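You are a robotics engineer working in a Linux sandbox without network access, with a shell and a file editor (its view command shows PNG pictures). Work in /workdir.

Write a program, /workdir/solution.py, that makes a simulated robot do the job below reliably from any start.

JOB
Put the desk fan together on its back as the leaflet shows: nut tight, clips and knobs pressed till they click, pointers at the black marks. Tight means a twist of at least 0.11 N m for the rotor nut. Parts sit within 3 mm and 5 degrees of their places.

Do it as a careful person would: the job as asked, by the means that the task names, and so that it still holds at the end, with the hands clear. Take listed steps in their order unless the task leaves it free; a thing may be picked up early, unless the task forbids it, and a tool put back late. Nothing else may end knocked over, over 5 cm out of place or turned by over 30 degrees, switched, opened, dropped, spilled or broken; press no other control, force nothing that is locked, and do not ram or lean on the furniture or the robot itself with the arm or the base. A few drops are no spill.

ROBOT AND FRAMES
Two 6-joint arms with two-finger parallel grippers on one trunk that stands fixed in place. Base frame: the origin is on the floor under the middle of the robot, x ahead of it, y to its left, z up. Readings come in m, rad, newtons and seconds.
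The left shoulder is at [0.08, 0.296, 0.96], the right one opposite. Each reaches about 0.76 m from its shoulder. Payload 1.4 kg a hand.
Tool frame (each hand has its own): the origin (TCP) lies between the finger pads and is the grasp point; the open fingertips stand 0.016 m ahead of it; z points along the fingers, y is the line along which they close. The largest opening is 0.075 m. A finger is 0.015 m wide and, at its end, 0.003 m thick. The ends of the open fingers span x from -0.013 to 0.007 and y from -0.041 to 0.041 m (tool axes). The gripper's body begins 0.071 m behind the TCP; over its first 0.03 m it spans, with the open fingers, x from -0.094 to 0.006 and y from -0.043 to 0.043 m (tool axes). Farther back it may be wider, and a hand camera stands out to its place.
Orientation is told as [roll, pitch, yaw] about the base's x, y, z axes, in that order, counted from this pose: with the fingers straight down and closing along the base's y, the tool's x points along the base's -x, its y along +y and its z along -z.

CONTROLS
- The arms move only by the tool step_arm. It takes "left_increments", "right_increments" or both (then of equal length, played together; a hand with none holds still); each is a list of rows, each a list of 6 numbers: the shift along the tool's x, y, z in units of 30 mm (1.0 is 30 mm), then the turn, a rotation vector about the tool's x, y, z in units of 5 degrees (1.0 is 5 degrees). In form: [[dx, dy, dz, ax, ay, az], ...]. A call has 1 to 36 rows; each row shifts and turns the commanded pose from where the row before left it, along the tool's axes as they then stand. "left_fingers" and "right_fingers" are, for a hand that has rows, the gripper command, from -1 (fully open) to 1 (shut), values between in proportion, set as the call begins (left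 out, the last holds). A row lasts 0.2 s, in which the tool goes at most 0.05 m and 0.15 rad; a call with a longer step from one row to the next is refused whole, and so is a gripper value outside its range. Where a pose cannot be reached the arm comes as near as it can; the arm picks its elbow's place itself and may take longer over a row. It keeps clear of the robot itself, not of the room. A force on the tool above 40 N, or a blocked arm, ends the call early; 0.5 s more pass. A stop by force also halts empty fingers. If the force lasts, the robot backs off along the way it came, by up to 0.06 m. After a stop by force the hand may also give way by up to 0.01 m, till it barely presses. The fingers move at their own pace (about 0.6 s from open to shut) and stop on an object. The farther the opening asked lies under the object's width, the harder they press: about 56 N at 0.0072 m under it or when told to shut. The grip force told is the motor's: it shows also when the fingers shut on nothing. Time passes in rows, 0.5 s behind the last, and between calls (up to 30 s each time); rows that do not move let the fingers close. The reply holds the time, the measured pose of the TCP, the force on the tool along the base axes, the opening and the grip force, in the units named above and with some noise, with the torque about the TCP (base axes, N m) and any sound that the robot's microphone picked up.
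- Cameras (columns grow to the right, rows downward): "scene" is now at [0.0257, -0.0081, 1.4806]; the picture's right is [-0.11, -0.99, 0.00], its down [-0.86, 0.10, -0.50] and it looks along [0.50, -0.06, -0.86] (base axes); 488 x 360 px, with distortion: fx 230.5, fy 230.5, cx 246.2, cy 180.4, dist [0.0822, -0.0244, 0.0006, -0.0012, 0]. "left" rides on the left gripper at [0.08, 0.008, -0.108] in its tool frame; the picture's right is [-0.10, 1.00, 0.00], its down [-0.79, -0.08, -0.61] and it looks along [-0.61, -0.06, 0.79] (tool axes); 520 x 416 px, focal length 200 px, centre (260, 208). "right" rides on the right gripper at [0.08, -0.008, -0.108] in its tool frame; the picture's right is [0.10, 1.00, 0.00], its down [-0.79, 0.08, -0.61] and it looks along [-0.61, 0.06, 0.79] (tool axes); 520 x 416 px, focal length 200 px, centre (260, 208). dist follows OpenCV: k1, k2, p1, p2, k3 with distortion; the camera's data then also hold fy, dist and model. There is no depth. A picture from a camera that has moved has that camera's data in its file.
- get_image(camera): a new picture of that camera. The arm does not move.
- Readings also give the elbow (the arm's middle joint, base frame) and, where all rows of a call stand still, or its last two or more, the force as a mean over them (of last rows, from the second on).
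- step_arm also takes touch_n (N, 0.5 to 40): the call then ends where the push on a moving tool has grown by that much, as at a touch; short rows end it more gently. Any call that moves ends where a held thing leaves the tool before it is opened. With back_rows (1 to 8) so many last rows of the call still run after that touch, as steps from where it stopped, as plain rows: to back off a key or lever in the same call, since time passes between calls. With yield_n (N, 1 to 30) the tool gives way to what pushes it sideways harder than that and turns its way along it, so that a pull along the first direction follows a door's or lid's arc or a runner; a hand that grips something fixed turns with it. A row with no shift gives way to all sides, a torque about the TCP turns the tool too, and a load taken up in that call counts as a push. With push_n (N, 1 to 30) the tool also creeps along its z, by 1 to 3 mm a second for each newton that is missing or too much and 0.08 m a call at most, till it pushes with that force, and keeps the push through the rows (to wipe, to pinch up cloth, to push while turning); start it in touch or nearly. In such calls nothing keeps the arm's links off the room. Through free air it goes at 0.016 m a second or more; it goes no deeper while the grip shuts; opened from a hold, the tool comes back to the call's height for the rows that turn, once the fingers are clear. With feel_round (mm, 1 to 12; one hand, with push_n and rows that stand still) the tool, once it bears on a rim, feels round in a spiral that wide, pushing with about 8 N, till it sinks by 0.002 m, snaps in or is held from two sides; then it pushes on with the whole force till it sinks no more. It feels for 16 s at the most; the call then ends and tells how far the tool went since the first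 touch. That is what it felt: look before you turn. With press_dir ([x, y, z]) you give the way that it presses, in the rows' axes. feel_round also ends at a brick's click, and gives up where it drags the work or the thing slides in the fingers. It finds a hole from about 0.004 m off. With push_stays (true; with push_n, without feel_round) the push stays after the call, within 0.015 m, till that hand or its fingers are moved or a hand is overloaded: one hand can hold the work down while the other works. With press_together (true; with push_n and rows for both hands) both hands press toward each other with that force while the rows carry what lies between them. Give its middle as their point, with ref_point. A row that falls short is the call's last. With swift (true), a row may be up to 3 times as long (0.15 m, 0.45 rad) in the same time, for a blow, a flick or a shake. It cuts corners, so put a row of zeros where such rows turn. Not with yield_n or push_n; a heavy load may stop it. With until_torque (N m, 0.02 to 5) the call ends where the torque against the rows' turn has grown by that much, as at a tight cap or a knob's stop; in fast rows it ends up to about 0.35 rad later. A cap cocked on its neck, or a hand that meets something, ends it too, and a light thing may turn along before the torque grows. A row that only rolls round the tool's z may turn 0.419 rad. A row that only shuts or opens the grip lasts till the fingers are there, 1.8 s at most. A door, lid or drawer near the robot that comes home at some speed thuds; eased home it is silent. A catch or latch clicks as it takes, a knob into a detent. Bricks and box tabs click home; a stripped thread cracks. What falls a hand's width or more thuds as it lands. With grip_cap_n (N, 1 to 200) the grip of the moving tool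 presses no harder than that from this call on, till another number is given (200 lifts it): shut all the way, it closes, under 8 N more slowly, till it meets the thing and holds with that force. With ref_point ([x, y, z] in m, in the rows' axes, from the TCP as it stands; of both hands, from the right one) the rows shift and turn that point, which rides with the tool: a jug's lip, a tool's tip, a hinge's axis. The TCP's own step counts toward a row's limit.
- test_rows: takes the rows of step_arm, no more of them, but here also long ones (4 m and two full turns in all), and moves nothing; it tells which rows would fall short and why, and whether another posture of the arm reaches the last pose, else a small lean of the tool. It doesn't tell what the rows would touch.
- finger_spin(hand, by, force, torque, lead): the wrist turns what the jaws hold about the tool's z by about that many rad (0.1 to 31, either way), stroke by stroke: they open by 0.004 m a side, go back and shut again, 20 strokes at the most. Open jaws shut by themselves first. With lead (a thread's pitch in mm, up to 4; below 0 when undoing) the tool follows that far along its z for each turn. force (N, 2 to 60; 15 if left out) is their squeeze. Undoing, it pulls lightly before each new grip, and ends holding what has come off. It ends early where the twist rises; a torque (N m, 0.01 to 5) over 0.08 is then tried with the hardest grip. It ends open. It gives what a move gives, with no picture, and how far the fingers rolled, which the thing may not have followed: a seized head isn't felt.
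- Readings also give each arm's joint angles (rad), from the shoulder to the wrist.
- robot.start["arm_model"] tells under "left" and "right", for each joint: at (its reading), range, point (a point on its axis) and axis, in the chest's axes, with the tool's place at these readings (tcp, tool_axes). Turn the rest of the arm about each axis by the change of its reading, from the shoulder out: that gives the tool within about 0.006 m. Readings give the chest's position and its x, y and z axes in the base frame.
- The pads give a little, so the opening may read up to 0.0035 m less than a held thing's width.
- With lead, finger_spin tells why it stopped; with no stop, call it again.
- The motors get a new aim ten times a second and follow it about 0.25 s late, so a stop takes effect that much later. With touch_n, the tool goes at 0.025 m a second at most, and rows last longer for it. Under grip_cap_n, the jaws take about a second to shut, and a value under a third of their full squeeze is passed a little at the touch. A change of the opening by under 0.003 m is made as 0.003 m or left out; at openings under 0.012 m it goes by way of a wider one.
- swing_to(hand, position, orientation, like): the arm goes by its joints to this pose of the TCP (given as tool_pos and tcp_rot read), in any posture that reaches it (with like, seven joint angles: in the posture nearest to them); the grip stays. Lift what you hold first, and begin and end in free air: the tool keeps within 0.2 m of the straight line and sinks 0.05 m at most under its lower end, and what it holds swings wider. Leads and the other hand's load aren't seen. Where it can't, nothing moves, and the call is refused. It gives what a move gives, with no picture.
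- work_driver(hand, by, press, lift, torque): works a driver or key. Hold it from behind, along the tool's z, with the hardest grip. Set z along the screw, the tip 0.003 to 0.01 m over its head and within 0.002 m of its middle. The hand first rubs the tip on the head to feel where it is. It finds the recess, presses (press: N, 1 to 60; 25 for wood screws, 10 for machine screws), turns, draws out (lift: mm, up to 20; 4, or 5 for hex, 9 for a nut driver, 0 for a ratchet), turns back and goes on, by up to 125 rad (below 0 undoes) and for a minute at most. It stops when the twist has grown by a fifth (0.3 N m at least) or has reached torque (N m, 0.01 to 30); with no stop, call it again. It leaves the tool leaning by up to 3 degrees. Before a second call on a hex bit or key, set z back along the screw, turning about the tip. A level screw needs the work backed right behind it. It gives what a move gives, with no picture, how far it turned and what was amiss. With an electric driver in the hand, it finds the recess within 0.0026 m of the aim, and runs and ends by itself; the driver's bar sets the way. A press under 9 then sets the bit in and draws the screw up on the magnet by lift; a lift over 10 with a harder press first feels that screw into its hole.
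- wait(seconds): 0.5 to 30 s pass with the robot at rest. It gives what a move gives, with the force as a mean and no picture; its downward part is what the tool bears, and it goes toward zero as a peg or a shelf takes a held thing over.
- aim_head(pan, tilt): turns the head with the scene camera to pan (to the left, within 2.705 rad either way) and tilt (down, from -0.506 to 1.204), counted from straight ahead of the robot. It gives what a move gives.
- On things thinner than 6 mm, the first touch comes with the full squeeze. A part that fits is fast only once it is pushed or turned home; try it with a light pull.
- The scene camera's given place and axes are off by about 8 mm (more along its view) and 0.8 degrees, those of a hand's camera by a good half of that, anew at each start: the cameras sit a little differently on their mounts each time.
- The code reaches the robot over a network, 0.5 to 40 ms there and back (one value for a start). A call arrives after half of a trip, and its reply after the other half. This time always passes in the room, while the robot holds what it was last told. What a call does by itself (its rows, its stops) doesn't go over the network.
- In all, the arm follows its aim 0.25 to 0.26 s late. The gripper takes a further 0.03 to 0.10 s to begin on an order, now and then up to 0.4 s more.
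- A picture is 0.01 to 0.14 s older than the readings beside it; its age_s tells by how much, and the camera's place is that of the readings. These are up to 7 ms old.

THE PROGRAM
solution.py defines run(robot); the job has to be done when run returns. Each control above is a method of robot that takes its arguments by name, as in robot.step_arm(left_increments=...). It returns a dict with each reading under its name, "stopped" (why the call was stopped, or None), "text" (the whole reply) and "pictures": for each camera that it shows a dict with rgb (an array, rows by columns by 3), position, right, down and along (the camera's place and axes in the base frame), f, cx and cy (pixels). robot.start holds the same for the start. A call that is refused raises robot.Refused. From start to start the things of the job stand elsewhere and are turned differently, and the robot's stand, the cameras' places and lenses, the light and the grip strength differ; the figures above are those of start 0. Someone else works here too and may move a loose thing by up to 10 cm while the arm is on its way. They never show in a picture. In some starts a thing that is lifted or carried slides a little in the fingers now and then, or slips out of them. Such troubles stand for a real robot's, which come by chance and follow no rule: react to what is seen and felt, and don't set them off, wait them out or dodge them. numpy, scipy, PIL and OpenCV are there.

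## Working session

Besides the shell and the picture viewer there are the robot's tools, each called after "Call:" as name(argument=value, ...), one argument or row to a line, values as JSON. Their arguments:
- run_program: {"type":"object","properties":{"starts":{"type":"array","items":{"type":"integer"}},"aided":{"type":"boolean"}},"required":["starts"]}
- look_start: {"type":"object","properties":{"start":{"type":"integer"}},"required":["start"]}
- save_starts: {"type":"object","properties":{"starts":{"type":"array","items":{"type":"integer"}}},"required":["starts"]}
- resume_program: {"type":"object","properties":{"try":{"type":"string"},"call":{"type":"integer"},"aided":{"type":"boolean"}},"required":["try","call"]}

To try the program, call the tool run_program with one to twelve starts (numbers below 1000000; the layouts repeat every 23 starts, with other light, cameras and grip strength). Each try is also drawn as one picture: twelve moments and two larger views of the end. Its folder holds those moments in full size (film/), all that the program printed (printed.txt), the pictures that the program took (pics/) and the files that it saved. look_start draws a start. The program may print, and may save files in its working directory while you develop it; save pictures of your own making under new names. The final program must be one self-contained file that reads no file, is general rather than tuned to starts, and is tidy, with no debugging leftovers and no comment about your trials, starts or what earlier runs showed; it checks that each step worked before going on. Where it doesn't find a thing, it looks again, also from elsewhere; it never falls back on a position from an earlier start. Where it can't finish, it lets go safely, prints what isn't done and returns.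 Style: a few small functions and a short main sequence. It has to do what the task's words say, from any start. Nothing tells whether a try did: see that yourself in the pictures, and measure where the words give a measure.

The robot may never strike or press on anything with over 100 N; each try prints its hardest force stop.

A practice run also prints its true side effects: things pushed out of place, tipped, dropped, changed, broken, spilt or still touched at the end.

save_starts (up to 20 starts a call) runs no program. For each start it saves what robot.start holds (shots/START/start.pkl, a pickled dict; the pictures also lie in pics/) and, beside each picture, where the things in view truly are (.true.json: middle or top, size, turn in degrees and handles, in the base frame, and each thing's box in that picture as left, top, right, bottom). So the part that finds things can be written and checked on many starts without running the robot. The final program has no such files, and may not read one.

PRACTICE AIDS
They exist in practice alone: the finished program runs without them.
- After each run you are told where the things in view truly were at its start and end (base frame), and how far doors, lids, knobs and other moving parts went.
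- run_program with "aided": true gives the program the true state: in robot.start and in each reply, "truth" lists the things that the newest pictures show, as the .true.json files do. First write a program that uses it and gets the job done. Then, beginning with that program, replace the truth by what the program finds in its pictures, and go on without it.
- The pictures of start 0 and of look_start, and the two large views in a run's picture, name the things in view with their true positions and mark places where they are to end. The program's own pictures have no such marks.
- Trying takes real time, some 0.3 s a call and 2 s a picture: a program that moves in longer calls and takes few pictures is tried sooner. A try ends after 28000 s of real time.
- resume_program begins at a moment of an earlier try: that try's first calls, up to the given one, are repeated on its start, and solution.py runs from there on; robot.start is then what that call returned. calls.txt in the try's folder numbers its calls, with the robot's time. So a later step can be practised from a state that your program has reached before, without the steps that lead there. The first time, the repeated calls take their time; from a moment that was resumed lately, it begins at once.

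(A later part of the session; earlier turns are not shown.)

Call:
run_program(
  starts=[4600,4601,4602,4603,4604,4605,4606,4607,4608,4609,4610,4611],
)

```text
start 4600: the program ran to its end; ended at 760 s after 477 calls; force stops 0; side effects: none; picture: runs/060_start4600/film.png
truly, at the start (base frame, m): fan rotor middle [0.649, 0.261, 0.76], turned -90.0 degrees; front grille middle [0.645, -0.17, 0.758], turned -90.0 degrees; rotor nut middle [0.535, 0.2, 0.755], turned 180.0 degrees; grille clip middle [0.51, -0.1, 0.754], turned 180.0 degrees; grille clip middle [0.495, -0.165, 0.754], turned 180.0 degrees; grille clip middle [0.515, -0.271, 0.752], turned 2.0 degrees; grille clip middle [0.49, 0.26, 0.754], turned 180.0 degrees; speed knob middle [0.535, 0.325, 0.756], turned -55.0 degrees; timer knob middle [0.475, 0.325, 0.756], turned -55.0 degrees; room door lever middle [0.338, -0.634, 1.021], turned to -0.0 degrees (shut 0.0, open 40.0); desk fan case middle [0.595, 0.05, 0.786], turned -90.0 degrees; drying board middle [0.595, 0.05, 0.744], turned -90.0 degrees; yellow t-shirt middle [0.593, 0.51, 0.792], its own corners (two of the hem, then the upper outer ends) [[0.704, 0.535, 0.795], [0.701, 0.46, 0.789], [0.621, 0.443, 0.791], [0.624, 0.573, 0.792]], the middle of its top edge [0.705, 0.512, 0.791], 27% lying open
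truly, at the end (base frame, m): fan rotor middle [0.53, 0.053, 0.782], turned -1.0 degrees; front grille middle [0.527, 0.054, 0.82], turned -60.0 degrees; rotor nut middle [0.526, 0.054, 0.802], turned -121.0 degrees; grille clip middle [0.457, 0.124, 0.822], turned -165.0 degrees; grille clip middle [0.456, -0.016, 0.822], turned -166.0 degrees; grille clip middle [0.596, -0.017, 0.822], turned 19.0 degrees; grille clip middle [0.597, 0.123, 0.822], turned 163.0 degrees; speed knob middle [0.482, 0.176, 0.824], turned 1.0 degrees; timer knob middle [0.572, 0.176, 0.824], turned -1.0 degrees; room door lever middle [0.338, -0.634, 1.021], turned to -0.0 degrees (shut 0.0, open 40.0); yellow t-shirt middle [0.593, 0.51, 0.792], its own corners (two of the hem, then the upper outer ends) [[0.704, 0.535, 0.795], [0.701, 0.46, 0.789], [0.621, 0.443, 0.791], [0.624, 0.573, 0.792]], the middle of its top edge [0.705, 0.512, 0.791], 27% lying open; folded t-shirt middle [0.613, 0.502, 0.771], turned -89.0 degrees; desk fan case middle [0.527, 0.079, 0.786], turned 0.0 degrees; folded t-shirt middle [0.611, 0.505, 0.75], turned -91.0 degrees
truly, parts that move: room door lever turns from 0 (shut) to 40 (open) degrees: -0 at the start, -0 to -0 on the way, -0 at the end
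The fan is put together.

start 4601: the program ran to its end; ended at 781 s after 497 calls; force stops 0; side effects: none; picture: runs/060_start4601/film.png
truly, at the start (base frame, m): fan rotor middle [0.649, 0.161, 0.76], turned -90.0 degrees; front grille middle [0.645, -0.27, 0.758], turned -90.0 degrees; rotor nut middle [0.535, 0.1, 0.755], turned 180.0 degrees; grille clip middle [0.51, -0.2, 0.754], turned 180.0 degrees; grille clip middle [0.495, -0.265, 0.754], turned 180.0 degrees; grille clip middle [0.51, -0.33, 0.754], turned 180.0 degrees; grille clip middle [0.49, 0.16, 0.754], turned 180.0 degrees; speed knob middle [0.535, 0.225, 0.756], turned -55.0 degrees; timer knob middle [0.483, 0.241, 0.756], turned -122.0 degrees; yellow t-shirt middle [0.593, 0.41, 0.792], its own corners (two of the hem, then the upper outer ends) [[0.704, 0.435, 0.795], [0.701, 0.36, 0.789], [0.621, 0.343, 0.791], [0.624, 0.473, 0.792]], the middle of its top edge [0.705, 0.412, 0.791], 27% lying open; folded t-shirt middle [0.613, 0.402, 0.771], turned -89.0 degrees; folded t-shirt middle [0.611, 0.405, 0.75], turned -91.0 degrees; desk fan case middle [0.595, -0.05, 0.786], turned -90.0 degrees
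truly, at the end (base frame, m): fan rotor middle [0.521, -0.039, 0.782], turned 2.0 degrees; front grille middle [0.517, -0.039, 0.82], turned -59.0 degrees; rotor nut middle [0.517, -0.039, 0.802], turned -74.0 degrees; grille clip middle [0.589, -0.107, 0.822], turned -178.0 degrees; grille clip middle [0.449, -0.111, 0.822], turned -163.0 degrees; grille clip middle [0.445, 0.029, 0.822], turned -136.0 degrees; grille clip middle [0.585, 0.033, 0.822], turned 166.0 degrees; speed knob middle [0.469, 0.082, 0.824], turned 2.0 degrees; timer knob middle [0.559, 0.084, 0.824], turned 1.0 degrees; yellow t-shirt middle [0.593, 0.41, 0.792], its own corners (two of the hem, then the upper outer ends) [[0.704, 0.435, 0.795], [0.701, 0.36, 0.789], [0.621, 0.343, 0.791], [0.624, 0.473, 0.792]], the middle of its top edge [0.705, 0.412, 0.791], 27% lying open; folded t-shirt middle [0.613, 0.402, 0.771], turned -89.0 degrees; folded t-shirt middle [0.611, 0.405, 0.75], turned -91.0 degrees
truly, parts that move: room door lever turns from 0 (shut) to 40 (open) degrees: -0 at the start, -0 to -0 on the way, -0 at the end
The fan is put together.

start 4602: the program ran to its end; ended at 317 s after 187 calls; force stops 0; side effects: none; picture: runs/060_start4602/film.png
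truly, at the start (base frame, m): fan rotor middle [0.649, 0.211, 0.76], turned -90.0 degrees; front grille middle [0.645, -0.22, 0.758], turned -90.0 degrees; rotor nut middle [0.535, 0.15, 0.755], turned 180.0 degrees; grille clip middle [0.51, -0.15, 0.754], turned 180.0 degrees; grille clip middle [0.495, -0.215, 0.754], turned 180.0 degrees; grille clip middle [0.604, -0.409, 0.746], turned -69.0 degrees; grille clip middle [0.49, 0.21, 0.754], turned 180.0 degrees; speed knob middle [0.535, 0.275, 0.756], turned -55.0 degrees; timer knob middle [0.475, 0.275, 0.756], turned -55.0 degrees; room door lever middle [0.338, -0.684, 1.021], turned to -0.0 degrees (shut 0.0, open 40.0); yellow t-shirt middle [0.593, 0.46, 0.792], its own corners (two of the hem, then the upper outer ends) [[0.704, 0.485, 0.795], [0.701, 0.41, 0.789], [0.621, 0.393, 0.791], [0.624, 0.523, 0.792]], the middle of its top edge [0.705, 0.462, 0.791], 27% lying open; folded t-shirt middle [0.613, 0.452, 0.771], turned -89.0 degrees; folded t-shirt middle [0.611, 0.455, 0.75], turned -91.0 degrees
truly, at the end (base frame, m): fan rotor middle [0.491, -0.007, 0.782], turned 18.0 degrees; front grille middle [0.645, -0.22, 0.758], turned -90.0 degrees; rotor nut middle [0.48, 0.174, 0.755], turned 178.0 degrees; grille clip middle [0.51, -0.15, 0.754], turned 180.0 degrees; grille clip middle [0.495, -0.215, 0.754], turned 180.0 degrees; grille clip middle [0.604, -0.409, 0.746], turned -69.0 degrees; grille clip middle [0.486, -0.007, 0.8], turned 108.0 degrees; speed knob middle [0.535, 0.275, 0.756], turned -55.0 degrees; timer knob middle [0.475, 0.275, 0.756], turned -55.0 degrees; yellow t-shirt middle [0.593, 0.46, 0.792], its own corners (two of the hem, then the upper outer ends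) [[0.704, 0.485, 0.795], [0.701, 0.41, 0.789], [0.621, 0.393, 0.791], [0.624, 0.523, 0.792]], the middle of its top edge [0.705, 0.462, 0.791], 27% lying open; folded t-shirt middle [0.613, 0.452, 0.771], turned -89.0 degrees; folded t-shirt middle [0.611, 0.455, 0.75], turned -91.0 degrees
truly, parts that move: room door lever turns from 0 (shut) to 40 (open) degrees: -0 at the start, -0 to -0 on the way, -0 at the end
Trying again: the nut isn't where it was.
Trying again: the nut isn't to be seen on the thread.
Trying again: the nut isn't to be seen on the thread.
Trying again: the nut isn't to be seen on the thread.
Trying again: the nut isn't to be seen on the thread.
Trying again: the nut isn't to be seen on the thread.
Trying again: the nut isn't to be seen on the thread.
Stopped at the nut: it failed too often. Not done: nut, grille, clip 1, clip 2, clip 3, clip 4, blue knob, blue pointer, orange knob, orange pointer.

start 4603: the program ran to its end; ended at 834 s after 505 calls; force stops 0; side effects: none; picture: runs/060_start4603/film.png
truly, at the start (base frame, m): fan rotor middle [0.649, 0.261, 0.76], turned -90.0 degrees; front grille middle [0.645, -0.17, 0.758], turned -90.0 degrees; rotor nut middle [0.535, 0.2, 0.755], turned 180.0 degrees; grille clip middle [0.51, -0.1, 0.754], turned 180.0 degrees; grille clip middle [0.504, -0.254, 0.754], turned 11.0 degrees; grille clip middle [0.52, -0.34, 0.746], turned 44.0 degrees; grille clip middle [0.49, 0.26, 0.754], turned 180.0 degrees; speed knob middle [0.543, 0.357, 0.756], turned -3.0 degrees; timer knob middle [0.438, 0.345, 0.753], turned -91.0 degrees; room door lever middle [0.338, -0.634, 1.021], turned to -0.0 degrees (shut 0.0, open 40.0)
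truly, at the end (base frame, m): fan rotor middle [0.528, 0.055, 0.782], turned -3.0 degrees; front grille middle [0.523, 0.055, 0.82], turned -69.0 degrees; rotor nut middle [0.525, 0.056, 0.802], turned -121.0 degrees; grille clip middle [0.456, 0.127, 0.822], turned -161.0 degrees; grille clip middle [0.453, -0.013, 0.822], turned 39.0 degrees; grille clip middle [0.593, -0.016, 0.822], turned 73.0 degrees; grille clip middle [0.596, 0.124, 0.822], turned 180.0 degrees; speed knob middle [0.482, 0.179, 0.824], turned 1.0 degrees; timer knob middle [0.572, 0.177, 0.824], turned -3.0 degrees; room door lever middle [0.338, -0.634, 1.021], turned to -0.0 degrees (shut 0.0, open 40.0); yellow t-shirt middle [0.593, 0.51, 0.792], its own corners (two of the hem, then the upper outer ends) [[0.704, 0.535, 0.795], [0.701, 0.46, 0.789], [0.621, 0.443, 0.791], [0.624, 0.573, 0.792]], the middle of its top edge [0.705, 0.512, 0.791], 27% lying open; desk fan case middle [0.525, 0.081, 0.786], turned -1.0 degrees; folded t-shirt middle [0.613, 0.502, 0.771], turned -89.0 degrees; folded t-shirt middle [0.611, 0.505, 0.75], turned -91.0 degrees
truly, parts that move: room door lever turns from 0 (shut) to 40 (open) degrees: -0 at the start, -0 to -0 on the way, -0 at the end
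The fan is put together.

start 4604: the program ran to its end; ended at 756 s after 467 calls; force stops 0; side effects: none; picture: runs/060_start4604/film.png
truly, at the start (base frame, m): fan rotor middle [0.649, 0.161, 0.76], turned -90.0 degrees; front grille middle [0.645, -0.27, 0.758], turned -90.0 degrees; rotor nut middle [0.535, 0.1, 0.755], turned -180.0 degrees; grille clip middle [0.51, -0.2, 0.754], turned -180.0 degrees; grille clip middle [0.495, -0.265, 0.754], turned -180.0 degrees; grille clip middle [0.634, -0.427, 0.746], turned 140.0 degrees; grille clip middle [0.49, 0.16, 0.754], turned -180.0 degrees; speed knob middle [0.535, 0.225, 0.756], turned -55.0 degrees; timer knob middle [0.475, 0.225, 0.756], turned -55.0 degrees; desk fan case middle [0.595, -0.05, 0.786], turned -90.0 degrees; drying board middle [0.595, -0.05, 0.744], turned -90.0 degrees
truly, at the end (base frame, m): fan rotor middle [0.528, -0.038, 0.782], turned 3.0 degrees; front grille middle [0.525, -0.037, 0.82], turned -58.0 degrees; rotor nut middle [0.524, -0.038, 0.802], turned -118.0 degrees; grille clip middle [0.597, -0.105, 0.822], turned -177.0 degrees; grille clip middle [0.457, -0.11, 0.822], turned -162.0 degrees; grille clip middle [0.451, 0.029, 0.822], turned -174.0 degrees; grille clip middle [0.591, 0.035, 0.822], turned 167.0 degrees; speed knob middle [0.474, 0.082, 0.824], turned 4.0 degrees; timer knob middle [0.564, 0.086, 0.824], turned 2.0 degrees; yellow t-shirt middle [0.593, 0.41, 0.792], its own corners (two of the hem, then the upper outer ends) [[0.703, 0.436, 0.795], [0.7, 0.36, 0.789], [0.621, 0.343, 0.791], [0.624, 0.473, 0.792]], the middle of its top edge [0.705, 0.412, 0.791], 27% lying open; folded t-shirt middle [0.613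, 0.402, 0.771], turned -89.0 degrees; folded t-shirt middle [0.611, 0.405, 0.75], turned -91.0 degrees
truly, parts that move: room door lever turns from 0 (shut) to 40 (open) degrees: -0 at the start, -0 to -0 on the way, -0 at the end
The fan is put together.

start 4605: the program ran to its end; ended at 889 s after 538 calls; force stops 0; side effects: none; picture: runs/060_start4605/film.png
truly, at the start (base frame, m): fan rotor middle [0.649, 0.211, 0.76], turned -90.0 degrees; front grille middle [0.645, -0.22, 0.758], turned -90.0 degrees; rotor nut middle [0.535, 0.15, 0.755], turned 180.0 degrees; grille clip middle [0.51, -0.15, 0.754], turned 180.0 degrees; grille clip middle [0.495, -0.215, 0.754], turned 180.0 degrees; grille clip middle [0.488, -0.294, 0.754], turned 37.0 degrees; grille clip middle [0.49, 0.21, 0.754], turned 180.0 degrees; speed knob middle [0.535, 0.275, 0.756], turned -55.0 degrees; timer knob middle [0.474, 0.311, 0.756], turned -73.0 degrees; room door lever middle [0.338, -0.684, 1.021], turned to -0.0 degrees (shut 0.0, open 40.0)
truly, at the end (base frame, m): fan rotor middle [0.524, 0.007, 0.782], turned 1.0 degrees; front grille middle [0.519, 0.008, 0.82], turned -59.0 degrees; rotor nut middle [0.52, 0.008, 0.802], turned -103.0 degrees; grille clip middle [0.448, 0.076, 0.822], turned -150.0 degrees; grille clip middle [0.592, -0.061, 0.822], turned -163.0 degrees; grille clip middle [0.452, -0.064, 0.822], turned 69.0 degrees; grille clip middle [0.588, 0.079, 0.822], turned 166.0 degrees; speed knob middle [0.472, 0.129, 0.824], turned 2.0 degrees; timer knob middle [0.562, 0.131, 0.824], turned 1.0 degrees; yellow t-shirt middle [0.593, 0.46, 0.792], its own corners (two of the hem, then the upper outer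 ends) [[0.704, 0.485, 0.795], [0.701, 0.41, 0.789], [0.621, 0.393, 0.791], [0.624, 0.523, 0.792]], the middle of its top edge [0.705, 0.462, 0.791], 27% lying open; folded t-shirt middle [0.613, 0.452, 0.771], turned -89.0 degrees; folded t-shirt middle [0.611, 0.455, 0.75], turned -91.0 degrees; desk fan case middle [0.519, 0.033, 0.786], turned 1.0 degrees
truly, parts that move: room door lever turns from 0 (shut) to 40 (open) degrees: -0 at the start, -0 to -0 on the way, -0 at the end
Trying again: the rotor isn't where it was.
The fan is put together.

start 4606: the program ran to its end; ended at 750 s after 462 calls; force stops 0; side effects: none; picture: runs/060_start4606/film.png
truly, at the start (base frame, m): fan rotor middle [0.649, 0.161, 0.76], turned -90.0 degrees; front grille middle [0.645, -0.27, 0.758], turned -90.0 degrees; rotor nut middle [0.535, 0.1, 0.755], turned 180.0 degrees; grille clip middle [0.51, -0.2, 0.754], turned 180.0 degrees; grille clip middle [0.495, -0.265, 0.754], turned 180.0 degrees; grille clip middle [0.687, -0.433, 0.746], turned 72.0 degrees; grille clip middle [0.49, 0.16, 0.754], turned 180.0 degrees; speed knob middle [0.536, 0.24, 0.756], turned -36.0 degrees; timer knob middle [0.475, 0.225, 0.756], turned -55.0 degrees; yellow t-shirt middle [0.593, 0.41, 0.792], its own corners (two of the hem, then the upper outer ends) [[0.704, 0.435, 0.795], [0.701, 0.36, 0.789], [0.621, 0.343, 0.791], [0.624, 0.473, 0.792]], the middle of its top edge [0.705, 0.412, 0.791], 27% lying open; desk fan case middle [0.595, -0.05, 0.786], turned -90.0 degrees; folded t-shirt middle [0.613, 0.402, 0.771], turned -89.0 degrees; drying board middle [0.595, -0.05, 0.744], turned -90.0 degrees; folded t-shirt middle [0.611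, 0.405, 0.75], turned -91.0 degrees
truly, at the end (base frame, m): fan rotor middle [0.525, -0.036, 0.782], turned 4.0 degrees; front grille middle [0.522, -0.035, 0.82], turned -56.0 degrees; rotor nut middle [0.521, -0.035, 0.802], turned -102.0 degrees; grille clip middle [0.596, -0.1, 0.822], turned -178.0 degrees; grille clip middle [0.456, -0.109, 0.822], turned -162.0 degrees; grille clip middle [0.447, 0.03, 0.822], turned 118.0 degrees; grille clip middle [0.587, 0.039, 0.822], turned 167.0 degrees; speed knob middle [0.469, 0.084, 0.824], turned 5.0 degrees; timer knob middle [0.558, 0.09, 0.824], turned 2.0 degrees; yellow t-shirt middle [0.593, 0.41, 0.792], its own corners (two of the hem, then the upper outer ends) [[0.704, 0.435, 0.795], [0.701, 0.36, 0.789], [0.621, 0.343, 0.791], [0.624, 0.473, 0.792]], the middle of its top edge [0.705, 0.412, 0.791], 27% lying open; folded t-shirt middle [0.613, 0.402, 0.771], turned -89.0 degrees; folded t-shirt middle [0.611, 0.405, 0.75], turned -91.0 degrees
truly, parts that move: room door lever turns from 0 (shut) to 40 (open) degrees: -0 at the start, -0 to -0 on the way, -0 at the end
The fan is put together.

start 4607: the program ran to its end; ended at 800 s after 516 calls; force stops 0; side effects: none; picture: runs/060_start4607/film.png
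truly, at the start (base frame, m): fan rotor middle [0.649, 0.161, 0.76], turned -90.0 degrees; front grille middle [0.645, -0.27, 0.758], turned -90.0 degrees; rotor nut middle [0.535, 0.1, 0.755], turned 180.0 degrees; grille clip middle [0.51, -0.2, 0.754], turned 180.0 degrees; grille clip middle [0.495, -0.265, 0.754], turned 180.0 degrees; grille clip middle [0.615, -0.436, 0.746], turned -77.0 degrees; grille clip middle [0.49, 0.16, 0.754], turned 180.0 degrees; speed knob middle [0.535, 0.225, 0.756], turned -55.0 degrees; timer knob middle [0.475, 0.225, 0.756], turned -55.0 degrees; yellow t-shirt middle [0.593, 0.41, 0.792], its own corners (two of the hem, then the upper outer ends) [[0.704, 0.435, 0.795], [0.701, 0.36, 0.789], [0.621, 0.343, 0.791], [0.624, 0.473, 0.792]], the middle of its top edge [0.705, 0.412, 0.791], 27% lying open; desk fan case middle [0.595, -0.05, 0.786], turned -90.0 degrees; folded t-shirt middle [0.613, 0.402, 0.771], turned -89.0 degrees
truly, at the end (base frame, m): fan rotor middle [0.522, -0.04, 0.782], turned 2.0 degrees; front grille middle [0.518, -0.039, 0.82], turned -58.0 degrees; rotor nut middle [0.519, -0.039, 0.802], turned -56.0 degrees; grille clip middle [0.591, -0.107, 0.822], turned -176.0 degrees; grille clip middle [0.452, -0.112, 0.822], turned -161.0 degrees; grille clip middle [0.446, 0.028, 0.822], turned -14.0 degrees; grille clip middle [0.586, 0.033, 0.822], turned 168.0 degrees; speed knob middle [0.469, 0.081, 0.824], turned 2.0 degrees; timer knob middle [0.559, 0.084, 0.824], turned 2.0 degrees; yellow t-shirt middle [0.593, 0.41, 0.792], its own corners (two of the hem, then the upper outer ends) [[0.704, 0.435, 0.795], [0.701, 0.36, 0.789], [0.621, 0.343, 0.791], [0.624, 0.473, 0.792]], the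 middle of its top edge [0.705, 0.412, 0.791], 27% lying open; folded t-shirt middle [0.613, 0.402, 0.771], turned -89.0 degrees; folded t-shirt middle [0.611, 0.405, 0.75], turned -91.0 degrees; desk fan case middle [0.518, -0.015, 0.786], turned 2.0 degrees
truly, parts that move: room door lever turns from 0 (shut) to 40 (open) degrees: -0 at the start, -0 to -0 on the way, -0 at the end
The fan is put together.

start 4608: the program ran to its end; ended at 797 s after 496 calls; force stops 0; side effects: none; picture: runs/060_start4608/film.png
truly, at the start (base frame, m): fan rotor middle [0.649, 0.161, 0.76], turned -90.0 degrees; front grille middle [0.645, -0.27, 0.758], turned -90.0 degrees; rotor nut middle [0.535, 0.1, 0.755], turned 180.0 degrees; grille clip middle [0.51, -0.2, 0.754], turned 180.0 degrees; grille clip middle [0.495, -0.265, 0.754], turned 180.0 degrees; grille clip middle [0.576, -0.44, 0.746], turned 76.0 degrees; grille clip middle [0.49, 0.16, 0.754], turned 180.0 degrees; speed knob middle [0.53, 0.234, 0.756], turned 91.0 degrees; timer knob middle [0.475, 0.225, 0.756], turned -55.0 degrees; desk fan case middle [0.595, -0.05, 0.786], turned -90.0 degrees; drying board middle [0.595, -0.05, 0.744], turned -90.0 degrees
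truly, at the end (base frame, m): fan rotor middle [0.525, -0.038, 0.782], turned 2.0 degrees; front grille middle [0.52, -0.037, 0.82], turned -58.0 degrees; rotor nut middle [0.521, -0.037, 0.802], turned -118.0 degrees; grille clip middle [0.448, 0.03, 0.822], turned -149.0 degrees; grille clip middle [0.454, -0.109, 0.822], turned -163.0 degrees; grille clip middle [0.594, -0.104, 0.822], turned 108.0 degrees; grille clip middle [0.588, 0.036, 0.822], turned -164.0 degrees; speed knob middle [0.471, 0.083, 0.824], turned 3.0 degrees; timer knob middle [0.561, 0.087, 0.824], turned 2.0 degrees; yellow t-shirt middle [0.593, 0.41, 0.792], its own corners (two of the hem, then the upper outer ends) [[0.704, 0.435, 0.795], [0.701, 0.36, 0.789], [0.621, 0.343, 0.791], [0.624, 0.473, 0.792]], the middle of its top edge [0.705, 0.412, 0.791], 27% lying open; folded t-shirt middle [0.613, 0.402, 0.771], turned -89.0 degrees; folded t-shirt middle [0.611, 0.405, 0.75], turned -91.0 degrees; desk fan case middle [0.52, -0.012, 0.786], turned 2.0 degrees
truly, parts that move: room door lever turns from 0 (shut) to 40 (open) degrees: -0 at the start, -0 to -0 on the way, -0 at the end
The fan is put together.

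start 4609: the program ran to its end; ended at 905 s after 527 calls; force stops 0; side effects: none; picture: runs/060_start4609/film.png
truly, at the start (base frame, m): fan rotor middle [0.649, 0.211, 0.76], turned -90.0 degrees; front grille middle [0.645, -0.22, 0.758], turned -90.0 degrees; rotor nut middle [0.535, 0.15, 0.755], turned 180.0 degrees; grille clip middle [0.51, -0.15, 0.754], turned 180.0 degrees; grille clip middle [0.472, -0.285, 0.754], turned 2.0 degrees; grille clip middle [0.601, -0.362, 0.746], turned 42.0 degrees; grille clip middle [0.49, 0.21, 0.754], turned 180.0 degrees; speed knob middle [0.535, 0.275, 0.756], turned -55.0 degrees; timer knob middle [0.475, 0.275, 0.756], turned -55.0 degrees; room door lever middle [0.338, -0.684, 1.021], turned to -0.0 degrees (shut 0.0, open 40.0); yellow t-shirt middle [0.593, 0.46, 0.792], its own corners (two of the hem, then the upper outer ends) [[0.704, 0.485, 0.795], [0.701, 0.41, 0.789], [0.621, 0.393, 0.791], [0.624, 0.523, 0.792]], the middle of its top edge [0.705, 0.462, 0.791], 27% lying open; desk fan case middle [0.595, 0.0, 0.786], turned -90.0 degrees; drying board middle [0.595, 0.0, 0.744], turned -90.0 degrees; folded t-shirt middle [0.613, 0.452, 0.771], turned -89.0 degrees; folded t-shirt middle [0.611, 0.455, 0.75], turned -91.0 degrees
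truly, at the end (base frame, m): fan rotor middle [0.525, 0.005, 0.782], turned -7.0 degrees; front grille middle [0.522, 0.005, 0.82], turned -65.0 degrees; rotor nut middle [0.522, 0.006, 0.802], turned -103.0 degrees; grille clip middle [0.452, 0.077, 0.822], turned -149.0 degrees; grille clip middle [0.452, -0.063, 0.822], turned 33.0 degrees; grille clip middle [0.592, -0.064, 0.822], turned 73.0 degrees; grille clip middle [0.592, 0.076, 0.822], turned 165.0 degrees; speed knob middle [0.477, 0.129, 0.824], turned 1.0 degrees; timer knob middle [0.567, 0.128, 0.824], turned -2.0 degrees; yellow t-shirt middle [0.593, 0.46, 0.792], its own corners (two of the hem, then the upper outer ends) [[0.704, 0.485, 0.795], [0.701, 0.41, 0.789], [0.621, 0.393, 0.791], [0.624, 0.523, 0.792]], the middle of its top edge [0.705, 0.462, 0.791], 27% lying open; folded t-shirt middle [0.613, 0.452, 0.771], turned -89.0 degrees; folded t-shirt middle [0.611, 0.455, 0.75], turned -91.0 degrees; desk fan case middle [0.522, 0.031, 0.786], turned 0.0 degrees
truly, parts that move: room door lever turns from 0 (shut) to 40 (open) degrees: -0 at the start, -0 to -0 on the way, -0 at the end
Trying again: the clip isn't where it was.
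The fan is put together.

start 4610: the program ran to its end; ended at 882 s after 521 calls; force stops 0; side effects: none; picture: runs/060_start4610/film.png
truly, at the start (base frame, m): fan rotor middle [0.649, 0.211, 0.76], turned -90.0 degrees; front grille middle [0.645, -0.22, 0.758], turned -90.0 degrees; rotor nut middle [0.535, 0.15, 0.755], turned 180.0 degrees; grille clip middle [0.51, -0.15, 0.754], turned 180.0 degrees; grille clip middle [0.506, -0.292, 0.754], turned 151.0 degrees; grille clip middle [0.592, -0.388, 0.746], turned 60.0 degrees; grille clip middle [0.49, 0.21, 0.754], turned 180.0 degrees; speed knob middle [0.535, 0.275, 0.756], turned -55.0 degrees; timer knob middle [0.452, 0.295, 0.756], turned -154.0 degrees; room door lever middle [0.338, -0.684, 1.021], turned to -0.0 degrees (shut 0.0, open 40.0); desk fan case middle [0.595, 0.0, 0.786], turned -90.0 degrees; yellow t-shirt middle [0.593, 0.46, 0.792], its own corners (two of the hem, then the upper outer ends) [[0.704, 0.485, 0.795], [0.701, 0.41, 0.789], [0.621, 0.393, 0.791], [0.624, 0.523, 0.792]], the middle of its top edge [0.705, 0.462, 0.791], 27% lying open; drying board middle [0.595, 0.0, 0.744], turned -90.0 degrees; folded t-shirt middle [0.613, 0.452, 0.771], turned -89.0 degrees; folded t-shirt middle [0.611, 0.455, 0.75], turned -91.0 degrees
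truly, at the end (base frame, m): fan rotor middle [0.532, 0.009, 0.782], turned -1.0 degrees; front grille middle [0.529, 0.01, 0.82], turned -60.0 degrees; rotor nut middle [0.529, 0.01, 0.802], turned -103.0 degrees; grille clip middle [0.458, -0.059, 0.822], turned -163.0 degrees; grille clip middle [0.46, 0.081, 0.822], turned -166.0 degrees; grille clip middle [0.598, -0.061, 0.822], turned 93.0 degrees; grille clip middle [0.6, 0.079, 0.822], turned -133.0 degrees; speed knob middle [0.486, 0.133, 0.824], turned 1.0 degrees; timer knob middle [0.576, 0.131, 0.824], turned -2.0 degrees; yellow t-shirt middle [0.593, 0.46, 0.792], its own corners (two of the hem, then the upper outer ends) [[0.704, 0.485, 0.795], [0.701, 0.41, 0.789], [0.621, 0.393, 0.791], [0.624, 0.523, 0.792]], the middle of its top edge [0.705, 0.462, 0.791], 27% lying open; folded t-shirt middle [0.613, 0.452, 0.771], turned -89.0 degrees; folded t-shirt middle [0.611, 0.455, 0.75], turned -91.0 degrees; desk fan case middle [0.529, 0.035, 0.786], turned -1.0 degrees
truly, parts that move: room door lever turns from 0 (shut) to 40 (open) degrees: -0 at the start, -0 to -0 on the way, -0 at the end
Trying again: the clip isn't where it was.
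The fan is put together.

start 4611: the program ran to its end; ended at 804 s after 512 calls; force stops 0; side effects: none; picture: runs/060_start4611/film.png
truly, at the start (base frame, m): fan rotor middle [0.649, 0.161, 0.76], turned -90.0 degrees; front grille middle [0.645, -0.27, 0.758], turned -90.0 degrees; rotor nut middle [0.535, 0.1, 0.755], turned 180.0 degrees; grille clip middle [0.51, -0.2, 0.754], turned 180.0 degrees; grille clip middle [0.495, -0.265, 0.754], turned 180.0 degrees; grille clip middle [0.567, -0.395, 0.746], turned -75.0 degrees; grille clip middle [0.49, 0.16, 0.754], turned 180.0 degrees; speed knob middle [0.535, 0.225, 0.756], turned -55.0 degrees; timer knob middle [0.487, 0.262, 0.756], turned -174.0 degrees; desk fan case middle [0.595, -0.05, 0.786], turned -90.0 degrees; drying board middle [0.595, -0.05, 0.744], turned -90.0 degrees; yellow t-shirt middle [0.593, 0.41, 0.792], its own corners (two of the hem, then the upper outer ends) [[0.704, 0.435, 0.795], [0.701, 0.36, 0.789], [0.621, 0.343, 0.791], [0.624, 0.473, 0.792]], the middle of its top edge [0.705, 0.412, 0.791], 27% lying open
truly, at the end (base frame, m): fan rotor middle [0.524, -0.039, 0.782], turned 2.0 degrees; front grille middle [0.519, -0.038, 0.82], turned -59.0 degrees; rotor nut middle [0.52, -0.038, 0.802], turned -119.0 degrees; grille clip middle [0.448, 0.03, 0.822], turned -149.0 degrees; grille clip middle [0.452, -0.11, 0.822], turned -150.0 degrees; grille clip middle [0.592, -0.106, 0.822], turned -44.0 degrees; grille clip middle [0.588, 0.034, 0.822], turned 166.0 degrees; speed knob middle [0.472, 0.083, 0.824], turned 2.0 degrees; timer knob middle [0.562, 0.085, 0.824], turned 3.0 degrees; yellow t-shirt middle [0.593,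 0.41, 0.792], its own corners (two of the hem, then the upper outer ends) [[0.704, 0.435, 0.795], [0.701, 0.36, 0.789], [0.621, 0.343, 0.791], [0.624, 0.473, 0.792]], the middle of its top edge [0.705, 0.412, 0.791], 27% lying open; folded t-shirt middle [0.613, 0.402, 0.771], turned -89.0 degrees; folded t-shirt middle [0.611, 0.405, 0.75], turned -91.0 degrees
Trying again: the clip isn't where it was.
The fan is put together.
```

```bash
cd /workdir && cat src/c_models.py; ls runs/060_start4602 runs/060_start4602/pics | head -120; cat dev/pv.py
```

```text
# ---- The shapes of the fingers, the case and the parts ----

# Each hand camera's nominal pose in its tool frame.
MOUNTS = {"left": pose(turn([-0.4966, -0.5478, 1.6014]), (0.08, 0.008, -0.108)),
          "right": pose(turn([-0.5337, -0.4842, 1.4154]), (0.08, -0.008, -0.108))}

# A finger's outline as its camera sees it (tool axes, y from the pad), each from the tip on.
FINGER_BACK = np.array([[6.2, 1.9, 15], [6.2, 2.9, 11.6], [6.3, 3.9, 5.4], [6.4, 5, -1.4], [6.5, 6.4, -9.4],
                        [6.6, 8.9, -17.4], [6.7, 12, -24.4], [6.8, 15.2, -32.4], [6.9, 20.4, -45.4],
                        [7.1, 24.7, -56.4]]) / 1000
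FINGER_FRONT = np.array([[3.2, 0.2, 15], [-1.8, 0.1, 14.6], [-6.8, 0, 11], [-12.7, 0, 3.4], [-22, 0, -6.7],
                         [-30.4, 0.8, -15.3], [-40.3, 1.5, -27.5]]) / 1000
TIP = 0.016

# The case's frame lies on the fan's axis at the height of its back, with x toward the knobs.
CASE_TOP = 0.068
WELL = 0.083
CASE_BOX = np.array([[0.15, 0.1], [-0.1, 0.1], [-0.1, -0.1], [0.15, -0.1]])
PINS = [(0.07, -0.07), (-0.07, 0.07), (-0.07, -0.07), (0.07, 0.07)]
SHAFTS = [(0.1225, 0.045), (0.1225, -0.045)]


def outline(corners, outward, colour, shares):
    """Edges at the given shares of the way from each corner to the next."""
    along = np.diff(corners, axis=0)
    tangent = along / norm(along, axis=1, keepdims=True)
    outward = np.cross(tangent, UP) if outward is None else outward
    return np.vstack([edges(corners[:-1] + share * along, outward, colour, tangent) for share in shares])


def finger_edges(gap):
    found = []
    for side in (1, -1):
        for curve, out in ((FINGER_BACK, side), (FINGER_FRONT, -side)):
            found.append(outline((curve + [0, gap / 2, 0]) * [1, side, 1], [0, out, 0], -LIGHT, (1 / 6, 1 / 2, 5 / 6)))
        found.append(edges([[0.0052, side * (gap / 2 + 0.001), TIP]] * 6, UP, -LIGHT, [0, 1, 0]))
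    return np.vstack(found)


def hide_gripper(view, mount, gap):
    finger = np.vstack([[-0.05, 0.002, -0.04], FINGER_FRONT[::-1], [0.0052, 0.001, TIP], FINGER_BACK,
                        [0.007, 0.031, -0.066]]) + [0, gap / 2, 0]
    body = [[0.006, 0.07, -0.059], [0.006, -0.07, -0.059], [0.05, -0.07, -0.105], [0.05, 0.07, -0.105]]
    for corners in (finger, finger * [1, -1, 1], body):
        view.hide(apply(inv(mount), corners))
    view.free = cv2.erode(view.free, np.ones((3, 3)))


def case_rim(count=24, corner=0.017):
    """Points round the case's rounded outline, and their outward directions."""
    centres = CASE_BOX - corner * np.sign(CASE_BOX)
    points, angles = [], []
    for i in range(4):
        for t in (np.arange(4) + 0.5) / 4:
            points.append(centres[i])
            angles.append(i + t)
        for t in (np.arange(count) + 0.5) / count:
            points.append(centres[i] * (1 - t) + centres[(i + 1) % 4] * t)
            angles.append(i + 1)
    angles = np.array(angles) * np.pi / 2
    outward = np.c_[np.cos(angles), np.sin(angles), 0 * angles]
    return np.c_[points, 0 * angles] + corner * outward, outward


CASE_RIM = case_rim()
CASE_HULL = np.vstack([CASE_RIM[0], CASE_RIM[0] + CASE_TOP * UP])


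def case_edges(eye, pegs=()):
    """The case's outline, its dark seat, the rings round the knobs and the pegs that are still bare."""
    top = CASE_TOP
    wall = [(0, 0.0017), (0, top - 0.0013), (0.0004, top - 0.0004), (0.0013, top)]
    found = [silhouette(*CASE_RIM, wall, eye, MINT),
             edges(*circle((0, 0, top), 0.0876, 120), -0.7 * MINT - 0.3 * LIGHT),
             edges(*circle((*SHAFTS[0], top), 0.01775, 28), [-0.3, -0.4, 0.3], line=True),
             edges(*circle((*SHAFTS[1], top), 0.01775, 28), -0.7 * MINT, line=True)]
    return np.vstack(found + [cylinder(peg, 0.0027, top, top + 0.0074, eye, -MINT, 8, 2) for peg in pegs])


def mintness(view):
    u, v, y = chroma(view.image)
    return ((np.minimum(-u, -v) - 0.02) / 0.07).clip(0, 1) * (y > np.log(35))


def seek_case(view, guess, spread):
    """A rough pose of the case in the camera's frame: the sampled pose whose outline best frames the mint colour."""
    mint = (2 * mintness(view) - 1) * view.free
    E = case_edges(inv(guess)[:3, 3])[:232:2]
    R = guess[:3, :3]
    n = normals(view, apply(guess, E[:, :3]), E[:, 3:6] @ R.T, E[:, 6:9] @ R.T)[2] * np.sign(E[:, 10:11])
    chance = np.random.default_rng(0)
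    mean, scatter = np.zeros(6), spread
    for blur in (5, 5, 4, 4, 3, 3, 2, 2, 1.5, 1.5):
        soft = cv2.GaussianBlur(mint, (0, 0), blur)
        x = chance.multivariate_normal(mean, scatter, 400)
        X = apply(guess, E[:, :3] @ Rotation.from_rotvec(-x[:, 3:]).as_matrix() + x[:, None, :3])
        pixel = view.project(X)
        score = (lookup(soft, pixel - n * blur) - lookup(soft, pixel + n * blur)).clip(0).sum(1)
        best = x[np.argsort(0.5 * (x @ inv(spread) * x).sum(1) - score)[:25]]
        scatter = 0.7 * (best - mean).T @ (best - mean) / 25 + 0.15 * scatter
        mean = best.mean(0)
    return guess @ nudge(mean)


# A part's frame lies on its axis at its underside. The fingers take it by a round body of that radius and
# height, with their tips at grip. It fits alike after a turn by period (0: after any).
Kind = namedtuple("Kind", "name radius height grip extent period")
Part = namedtuple("Part", "kind pose")
ROTOR = Kind("rotor", 0.0176, 0.023, 0.0125, 0.076, 2 * np.pi / 5)
NUT = Kind("nut", 0.0144, 0.0122, 0.0035, 0.0145, 0)
GRILLE = Kind("grille", 0.02, 0.0175, 0.007, 0.087, 2 * np.pi / 24)
CLIP = Kind("clip", 0.0154, 0.0103, 0.0038, 0.0155, 0)
BLUE_KNOB = Kind("blue knob", 0.0139, 0.0146, 0.006, 0.014, 0)
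ORANGE_KNOB = Kind("orange knob", 0.0139, 0.0146, 0.006, 0.014, 0)
KNOBS = (BLUE_KNOB, ORANGE_KNOB)
KINDS = (ROTOR, GRILLE, NUT, CLIP) + KNOBS
ROTOR_SEAT = upright(0.022 * UP, -np.pi / 2)
NUT_SEAT = shift(0.046 * UP)
NUT_HALFWAY = shift(0.0485 * UP)
GRILLE_SEAT = shift(0.062 * UP)
THREAD_TOP = 0.055
PEG_TOP = 0.0755
BLADE = np.array([[21.7, -8.7, 7.1], [41.3, -15.6, 5.3], [60.3, -22.4, 4], [70.1, -18.5, 4.7], [74.3, -7.3, 7.4],
                  [74.4, 4.3, 9.9], [67.9, 11.3, 11.5], [60.3, 13.3, 11.8], [42.3, 11, 11.1], [21.9, 8.6, 10.5]]) / 1000


def seat_on(peg):
    return shift((*peg, CASE_TOP))


def part_edges(kind, eye, lit=True):
    """A part's outline. The near rim of its top shows only where it is lit from above, not in the hand's shade."""
    top = (0, 0, kind.height)
    rim, outward = circle(top, kind.radius, 40)
    near = outward[:, :2] @ eye[:2] > kind.radius
    bevel = 0.001 if kind.period else 0.002
    found = [silhouette(rim[~near], outward[~near], [(0, 0), (bevel, bevel)], eye, ANY)]
    if lit:
        found.append(edges(rim[near], outward[near], LIGHT))
    if kind is ROTOR:
        found.append(edges(*circle(top, 0.0036, 12), -LIGHT))
        found += [outline(apply(spin(k * kind.period), BLADE), None, BLUE, (0.25, 0.75)) for k in range(5)]
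    elif kind is GRILLE:
        found.append(edges(*circle((0, 0, 0.0043), 0.0864, 60), LIGHT))
        found.append(edges(*circle((0, 0, 0.0048), 0.0787, 48), -LIGHT))
        points, outward = (a @ turn(UP * kind.period / 2) for a in circle((0, 0, 0.0043), 0.066, 24))
        found.append(edges(points, np.cross(UP, outward), LIGHT, outward, line=True))
    else:
        found.append(edges(rim[near] - top, outward[near], ANY))
        found.append(cylinder((0, 0), kind.radius, 0.002, kind.height - 0.002, eye, ANY, 1, 3)[1:])
    return np.vstack(found)


def hull(kind):
    """Points that span a part."""
    if kind.period:
        return np.vstack([circle(0.004 * UP, kind.extent + 0.002, 24)[0], circle(kind.height * UP, kind.radius, 12)[0]])
    return np.vstack([circle(z * UP, kind.extent + 0.001, 12)[0] for z in (0, kind.height)])


# ---- Finding parts ----

def top_colours(view, kind, T, share=0.7, n=90):
    """Colours round a ring on the part's top, and where they are in view."""
    pixel = view.project(apply(T, circle((0, 0, kind.height), share * kind.radius, n)[0]))
    return lookup(view.image, pixel), lookup(view.free, pixel) > 0.99


def has_colour(kind, colour):
    """Whether colours (logarithms of red, green and blue) suit the kind."""
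    red, green, blue = np.moveaxis(colour, -1, 0)
    if kind in (ROTOR, BLUE_KNOB):
        return blue - red > 0.4
    if kind is ORANGE_KNOB:
        return red - green > 0.35
    return (np.abs(red - green) < 0.13) & (np.abs(blue - green + 0.03) < 0.16)


def looks_like(view, kind, T):
    colours, seen = top_colours(view, kind, T)
    return seen.mean() > 0.4 and has_colour(kind, np.log(np.median(colours[seen], axis=0).clip(1)))


def stands_out(view, kind, T):
    """Whether the part's top is plain and, if grey or white, darker or lighter than what it lies on."""
    top, seen = top_colours(view, kind, T)
    around, free = top_colours(view, kind, T, 1.6)
    ratio = np.median(top[seen, 2]) / np.median(around[free, 2]) if free.any() else 1.0
    plain = np.divide(*np.percentile(top[seen, 1], [75, 25])) < 1.2
    return plain and (ratio < 0.97 if kind is CLIP else ratio > 1.03 if kind in (NUT, GRILLE) else True)


def pointer_turn(view, kind, T):
    """How far a knob's white pointer is turned from the x axis of its frame T, or None if it can't be seen."""
    rings = [top_colours(view, kind, T @ shift(0.0014 * UP), share) for share in (0.5, 0.6, 0.7, 0.8)]
    white = sum(colours.min(1) * seen for colours, seen in rings)
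    white = (white - np.median(white)).clip(0)
    if white.max() < 80:
        return None
    peak = white.argmax() + np.arange(-7, 8)
    weight = (white[peak % 90] - 0.3 * white.max()).clip(0)
    return (peak + 0.5) @ weight / weight.sum() * 2 * np.pi / 90


def pointer_line(view, kind, T):
    """The direction of the pointer's own middle line, which lies near the x axis of T."""
    along, across = np.mgrid[0.002:0.0106:0.0005, -0.004:0.0041:0.0002]
    top = np.dstack([along, across, np.full_like(along, kind.height + 0.0014)])
    white = lookup(view.image, view.project(apply(T, top))).min(2)
    weight = (white - np.percentile(white, [30, 90]) @ [0.65, 0.35]).clip(1e-6)
    return np.polyfit(along[:, 0], (weight * across).sum(1) / weight.sum(1), 1, w=weight.sum(1))[0]


def rim_score(image, free, radius):
    """How much of a circle of that radius (in cells) shows round each cell."""
    dx, dy = np.gradient(image, axis=(0, 1))
    xx, xy, yy = (dx * dx).sum(2), (dx * dy).sum(2), (dy * dy).sum(2)
    score = np.zeros(free.shape)
    for c, s, _ in circle(0, 1, 24)[1]:
        across = np.sqrt((c * c * xx + 2 * c * s * xy + s * s * yy).clip(0))
        rim = (across - np.sqrt((xx + yy - across ** 2).clip(0))).clip(0, 0.06) * free / (24 * 0.06)
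        score += np.roll(rim, (-round(c * radius), -round(s * radius)), (0, 1))
    rough = cv2.medianBlur((np.sqrt(xx + yy) * 500).clip(0, 255).astype(np.uint8), 11) / 500
    return cv2.GaussianBlur(score - 3 * rough, (0, 0), 0.7)


def spots(view, kind, level):
    """Places where the view shows the kind's colour and shape, the clearest first."""
    step, height, y = 0.002, 0.007 if kind is ROTOR else kind.height, view.pose[1, 3]
    places = np.dstack(np.broadcast_arrays(*np.ogrid[0.3:0.8:step, y - 0.35:y + 0.35:step], level + height))
    pixel = view.pixels(places)
    image = cv2.GaussianBlur(np.log(lookup(view.image, pixel).clip(15)), (0, 0), 0.7)
    free = cv2.erode(lookup(view.free, pixel), np.ones((3, 3))) > 0.99
    if kind is ROTOR:
        score = cv2.GaussianBlur(1.0 * free * has_colour(kind, image), (0, 0), 0.035 / step)
    else:
        score = rim_score(image, free, kind.radius / step) * free * has_colour(kind, cv2.blur(image, (9, 9)))
    near = norm(places - view.pose[:3, 3], axis=2) < 0.47
    peaks = near & (score > 0.22) & (score == cv2.dilate(score, np.ones((11, 11))))
    return places[peaks][np.argsort(-score[peaks])] - UP * height


def fit_part(view, kind, guess, spread, reaches=(4, 3, 2, 2), starts=(np.eye(4),), lit=True):
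    """Fit a part near a guess (camera's frame), from each of the starts."""
    model = partial(part_edges, kind, lit=lit)
    fits = [Fit(view, guess @ spin(yaw_of(start)), model, spread, reaches, guess @ start) for start in starts]
    fit = max(fits, key=lambda fit: fit.count)
    fit.good = fit.share > (0.4 if kind is ROTOR else 0.5) and fit.count > (16 if lit else 10)
    if kind in KNOBS and fit.good and lit:
        yaw = pointer_turn(view, kind, fit.pose)
        fit.good = yaw is not None
        fit.pose = fit.pose @ spin(yaw or 0.0)
    return fit


def fit_lying(view, kind, place, reaches=(4, 3, 2, 2)):
    """Fit a part that lies about there, turned any way, and perhaps tilted on an edge."""
    guess = inv(view.pose) @ shift(place)
    if kind.period:
        starts = [spin(yaw) for yaw in np.arange(0, kind.period, 0.13)]
        return fit_part(view, kind, guess, [0.006, 0.006, 0.004, 0.05, 0.05, 0.1], (8, 6, 4, 3, 2), starts)
    level = fit_part(view, kind, guess, [0.006, 0.006, 0.004, 0.01, 0.01, 0.001], reaches)
    if level.good and level.share > 0.8:
        return level
    top, found = shift(kind.height * UP), inv(guess) @ level.pose
    starts = [found @ spin(-yaw_of(found)) @ top @ pose(turn(0.38 * axis)) @ inv(top) for axis in circle(0, 1, 8)[1]]
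    tilted = fit_part(view, kind, guess, [0.008, 0.008, 0.004, 0.4, 0.4, 0.001], (4, 3, 2, 2), starts)
    leans = (view.pose @ tilted.pose)[2, 2] < np.cos(0.2)
    return tilted if tilted.good and leans and tilted.share > level.share * level.good + 0.08 else level


def find_parts(view, kind, places, expected=False):
    """The parts of a kind that lie at these places, the surest first. From afar their tilt can't be told."""
    fits = sorted((fit_lying(view, kind, place) for place in places[:6]), key=lambda fit: -fit.share)
    fits = [fit for fit in fits if fit.good and fit.share > 0.62 and looks_like(view, kind, fit.pose)]
    poses = [view.pose @ fit.pose for fit in fits if expected or stands_out(view, kind, fit.pose)]
    return [Part(kind, upright(apply(T, kind.height * UP) - kind.height * UP, yaw_of(T))) for T in poses]
runs/060_start4602:
calls.txt
film
film.png
pics
printed.txt
solution.py

runs/060_start4602/pics:
000_left.json
000_left.png
000_right.json
000_right.png
000_scene.json
000_scene.png
004_scene.json
004_scene.png
008_right.json
008_right.png
009_right.json
009_right.png
011_right.json
011_right.png
014_right.json
014_right.png
019_left.json
019_left.png
020_left.json
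020_left.png
023_left.json
023_left.png
026_left.json
026_left.png
029_left.json
029_left.png
031_left.json
031_left.png
041_left.json
041_left.png
044_left.json
044_left.png
048_left.json
048_left.png
054_left.json
054_left.png
057_left.json
057_left.png
059_left.json
059_left.png
061_left.json
061_left.png
063_left.json
063_left.png
067_left.json
067_left.png
070_left.json
070_left.png
075_left.json
075_left.png
079_left.json
079_left.png
082_left.json
082_left.png
085_left.json
085_left.png
088_left.json
088_left.png
091_left.json
091_left.png
094_left.json
094_left.png
100_left.json
100_left.png
103_left.json
103_left.png
105_left.json
105_left.png
107_left.json
107_left.png
109_left.json
109_left.png
112_left.json
112_left.png
116_left.json
116_left.png
118_left.json
118_left.png
120_left.json
120_left.png
123_left.json
123_left.png
127_left.json
127_left.png
130_left.json
130_left.png
132_left.json
132_left.png
134_left.json
134_left.png
137_left.json
137_left.png
151_right.json
151_right.png
165_right.json
165_right.png
169_right.json
169_right.png
173_right.json
173_right.png
177_right.json
177_right.png
181_right.json
181_right.png
185_right.json
185_right.png
189_right.json
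189_right.png
201_right.json
201_right.png
205_right.json
# usage: pv.py run cols scale n1 n2 ...: the program's pictures, upright
import sys,cv2,numpy as np,glob
sys.path.insert(0,'/workdir/dev')
from rd import load
run=sorted(glob.glob('/workdir/runs/%s'%sys.argv[1]))[-1]; cols,sc=int(sys.argv[2]),float(sys.argv[3]); ims=[]
first=int(open(run+'/dbg.txt').readline().split()[0]); L=list(load(run+'/log.pkl'))
for n in sys.argv[4:]:
    (c,p),=L[int(n)-first][2]['pictures'].items(); im=np.ascontiguousarray(p['rgb'][:,:,::-1])
    im=cv2.resize(im if c=='scene' else im[::-1,::-1],(int(520*sc),int(416*sc)),interpolation=cv2.INTER_AREA); cv2.putText(im,n,(3,14),0,0.5,(0,255,255),1); ims.append(im)
while len(ims)%cols: ims.append(ims[0]*0)
cv2.imwrite('/workdir/v/a.png',np.vstack([np.hstack(ims[i:i+cols]) for i in range(0,len(ims),cols)]))
```

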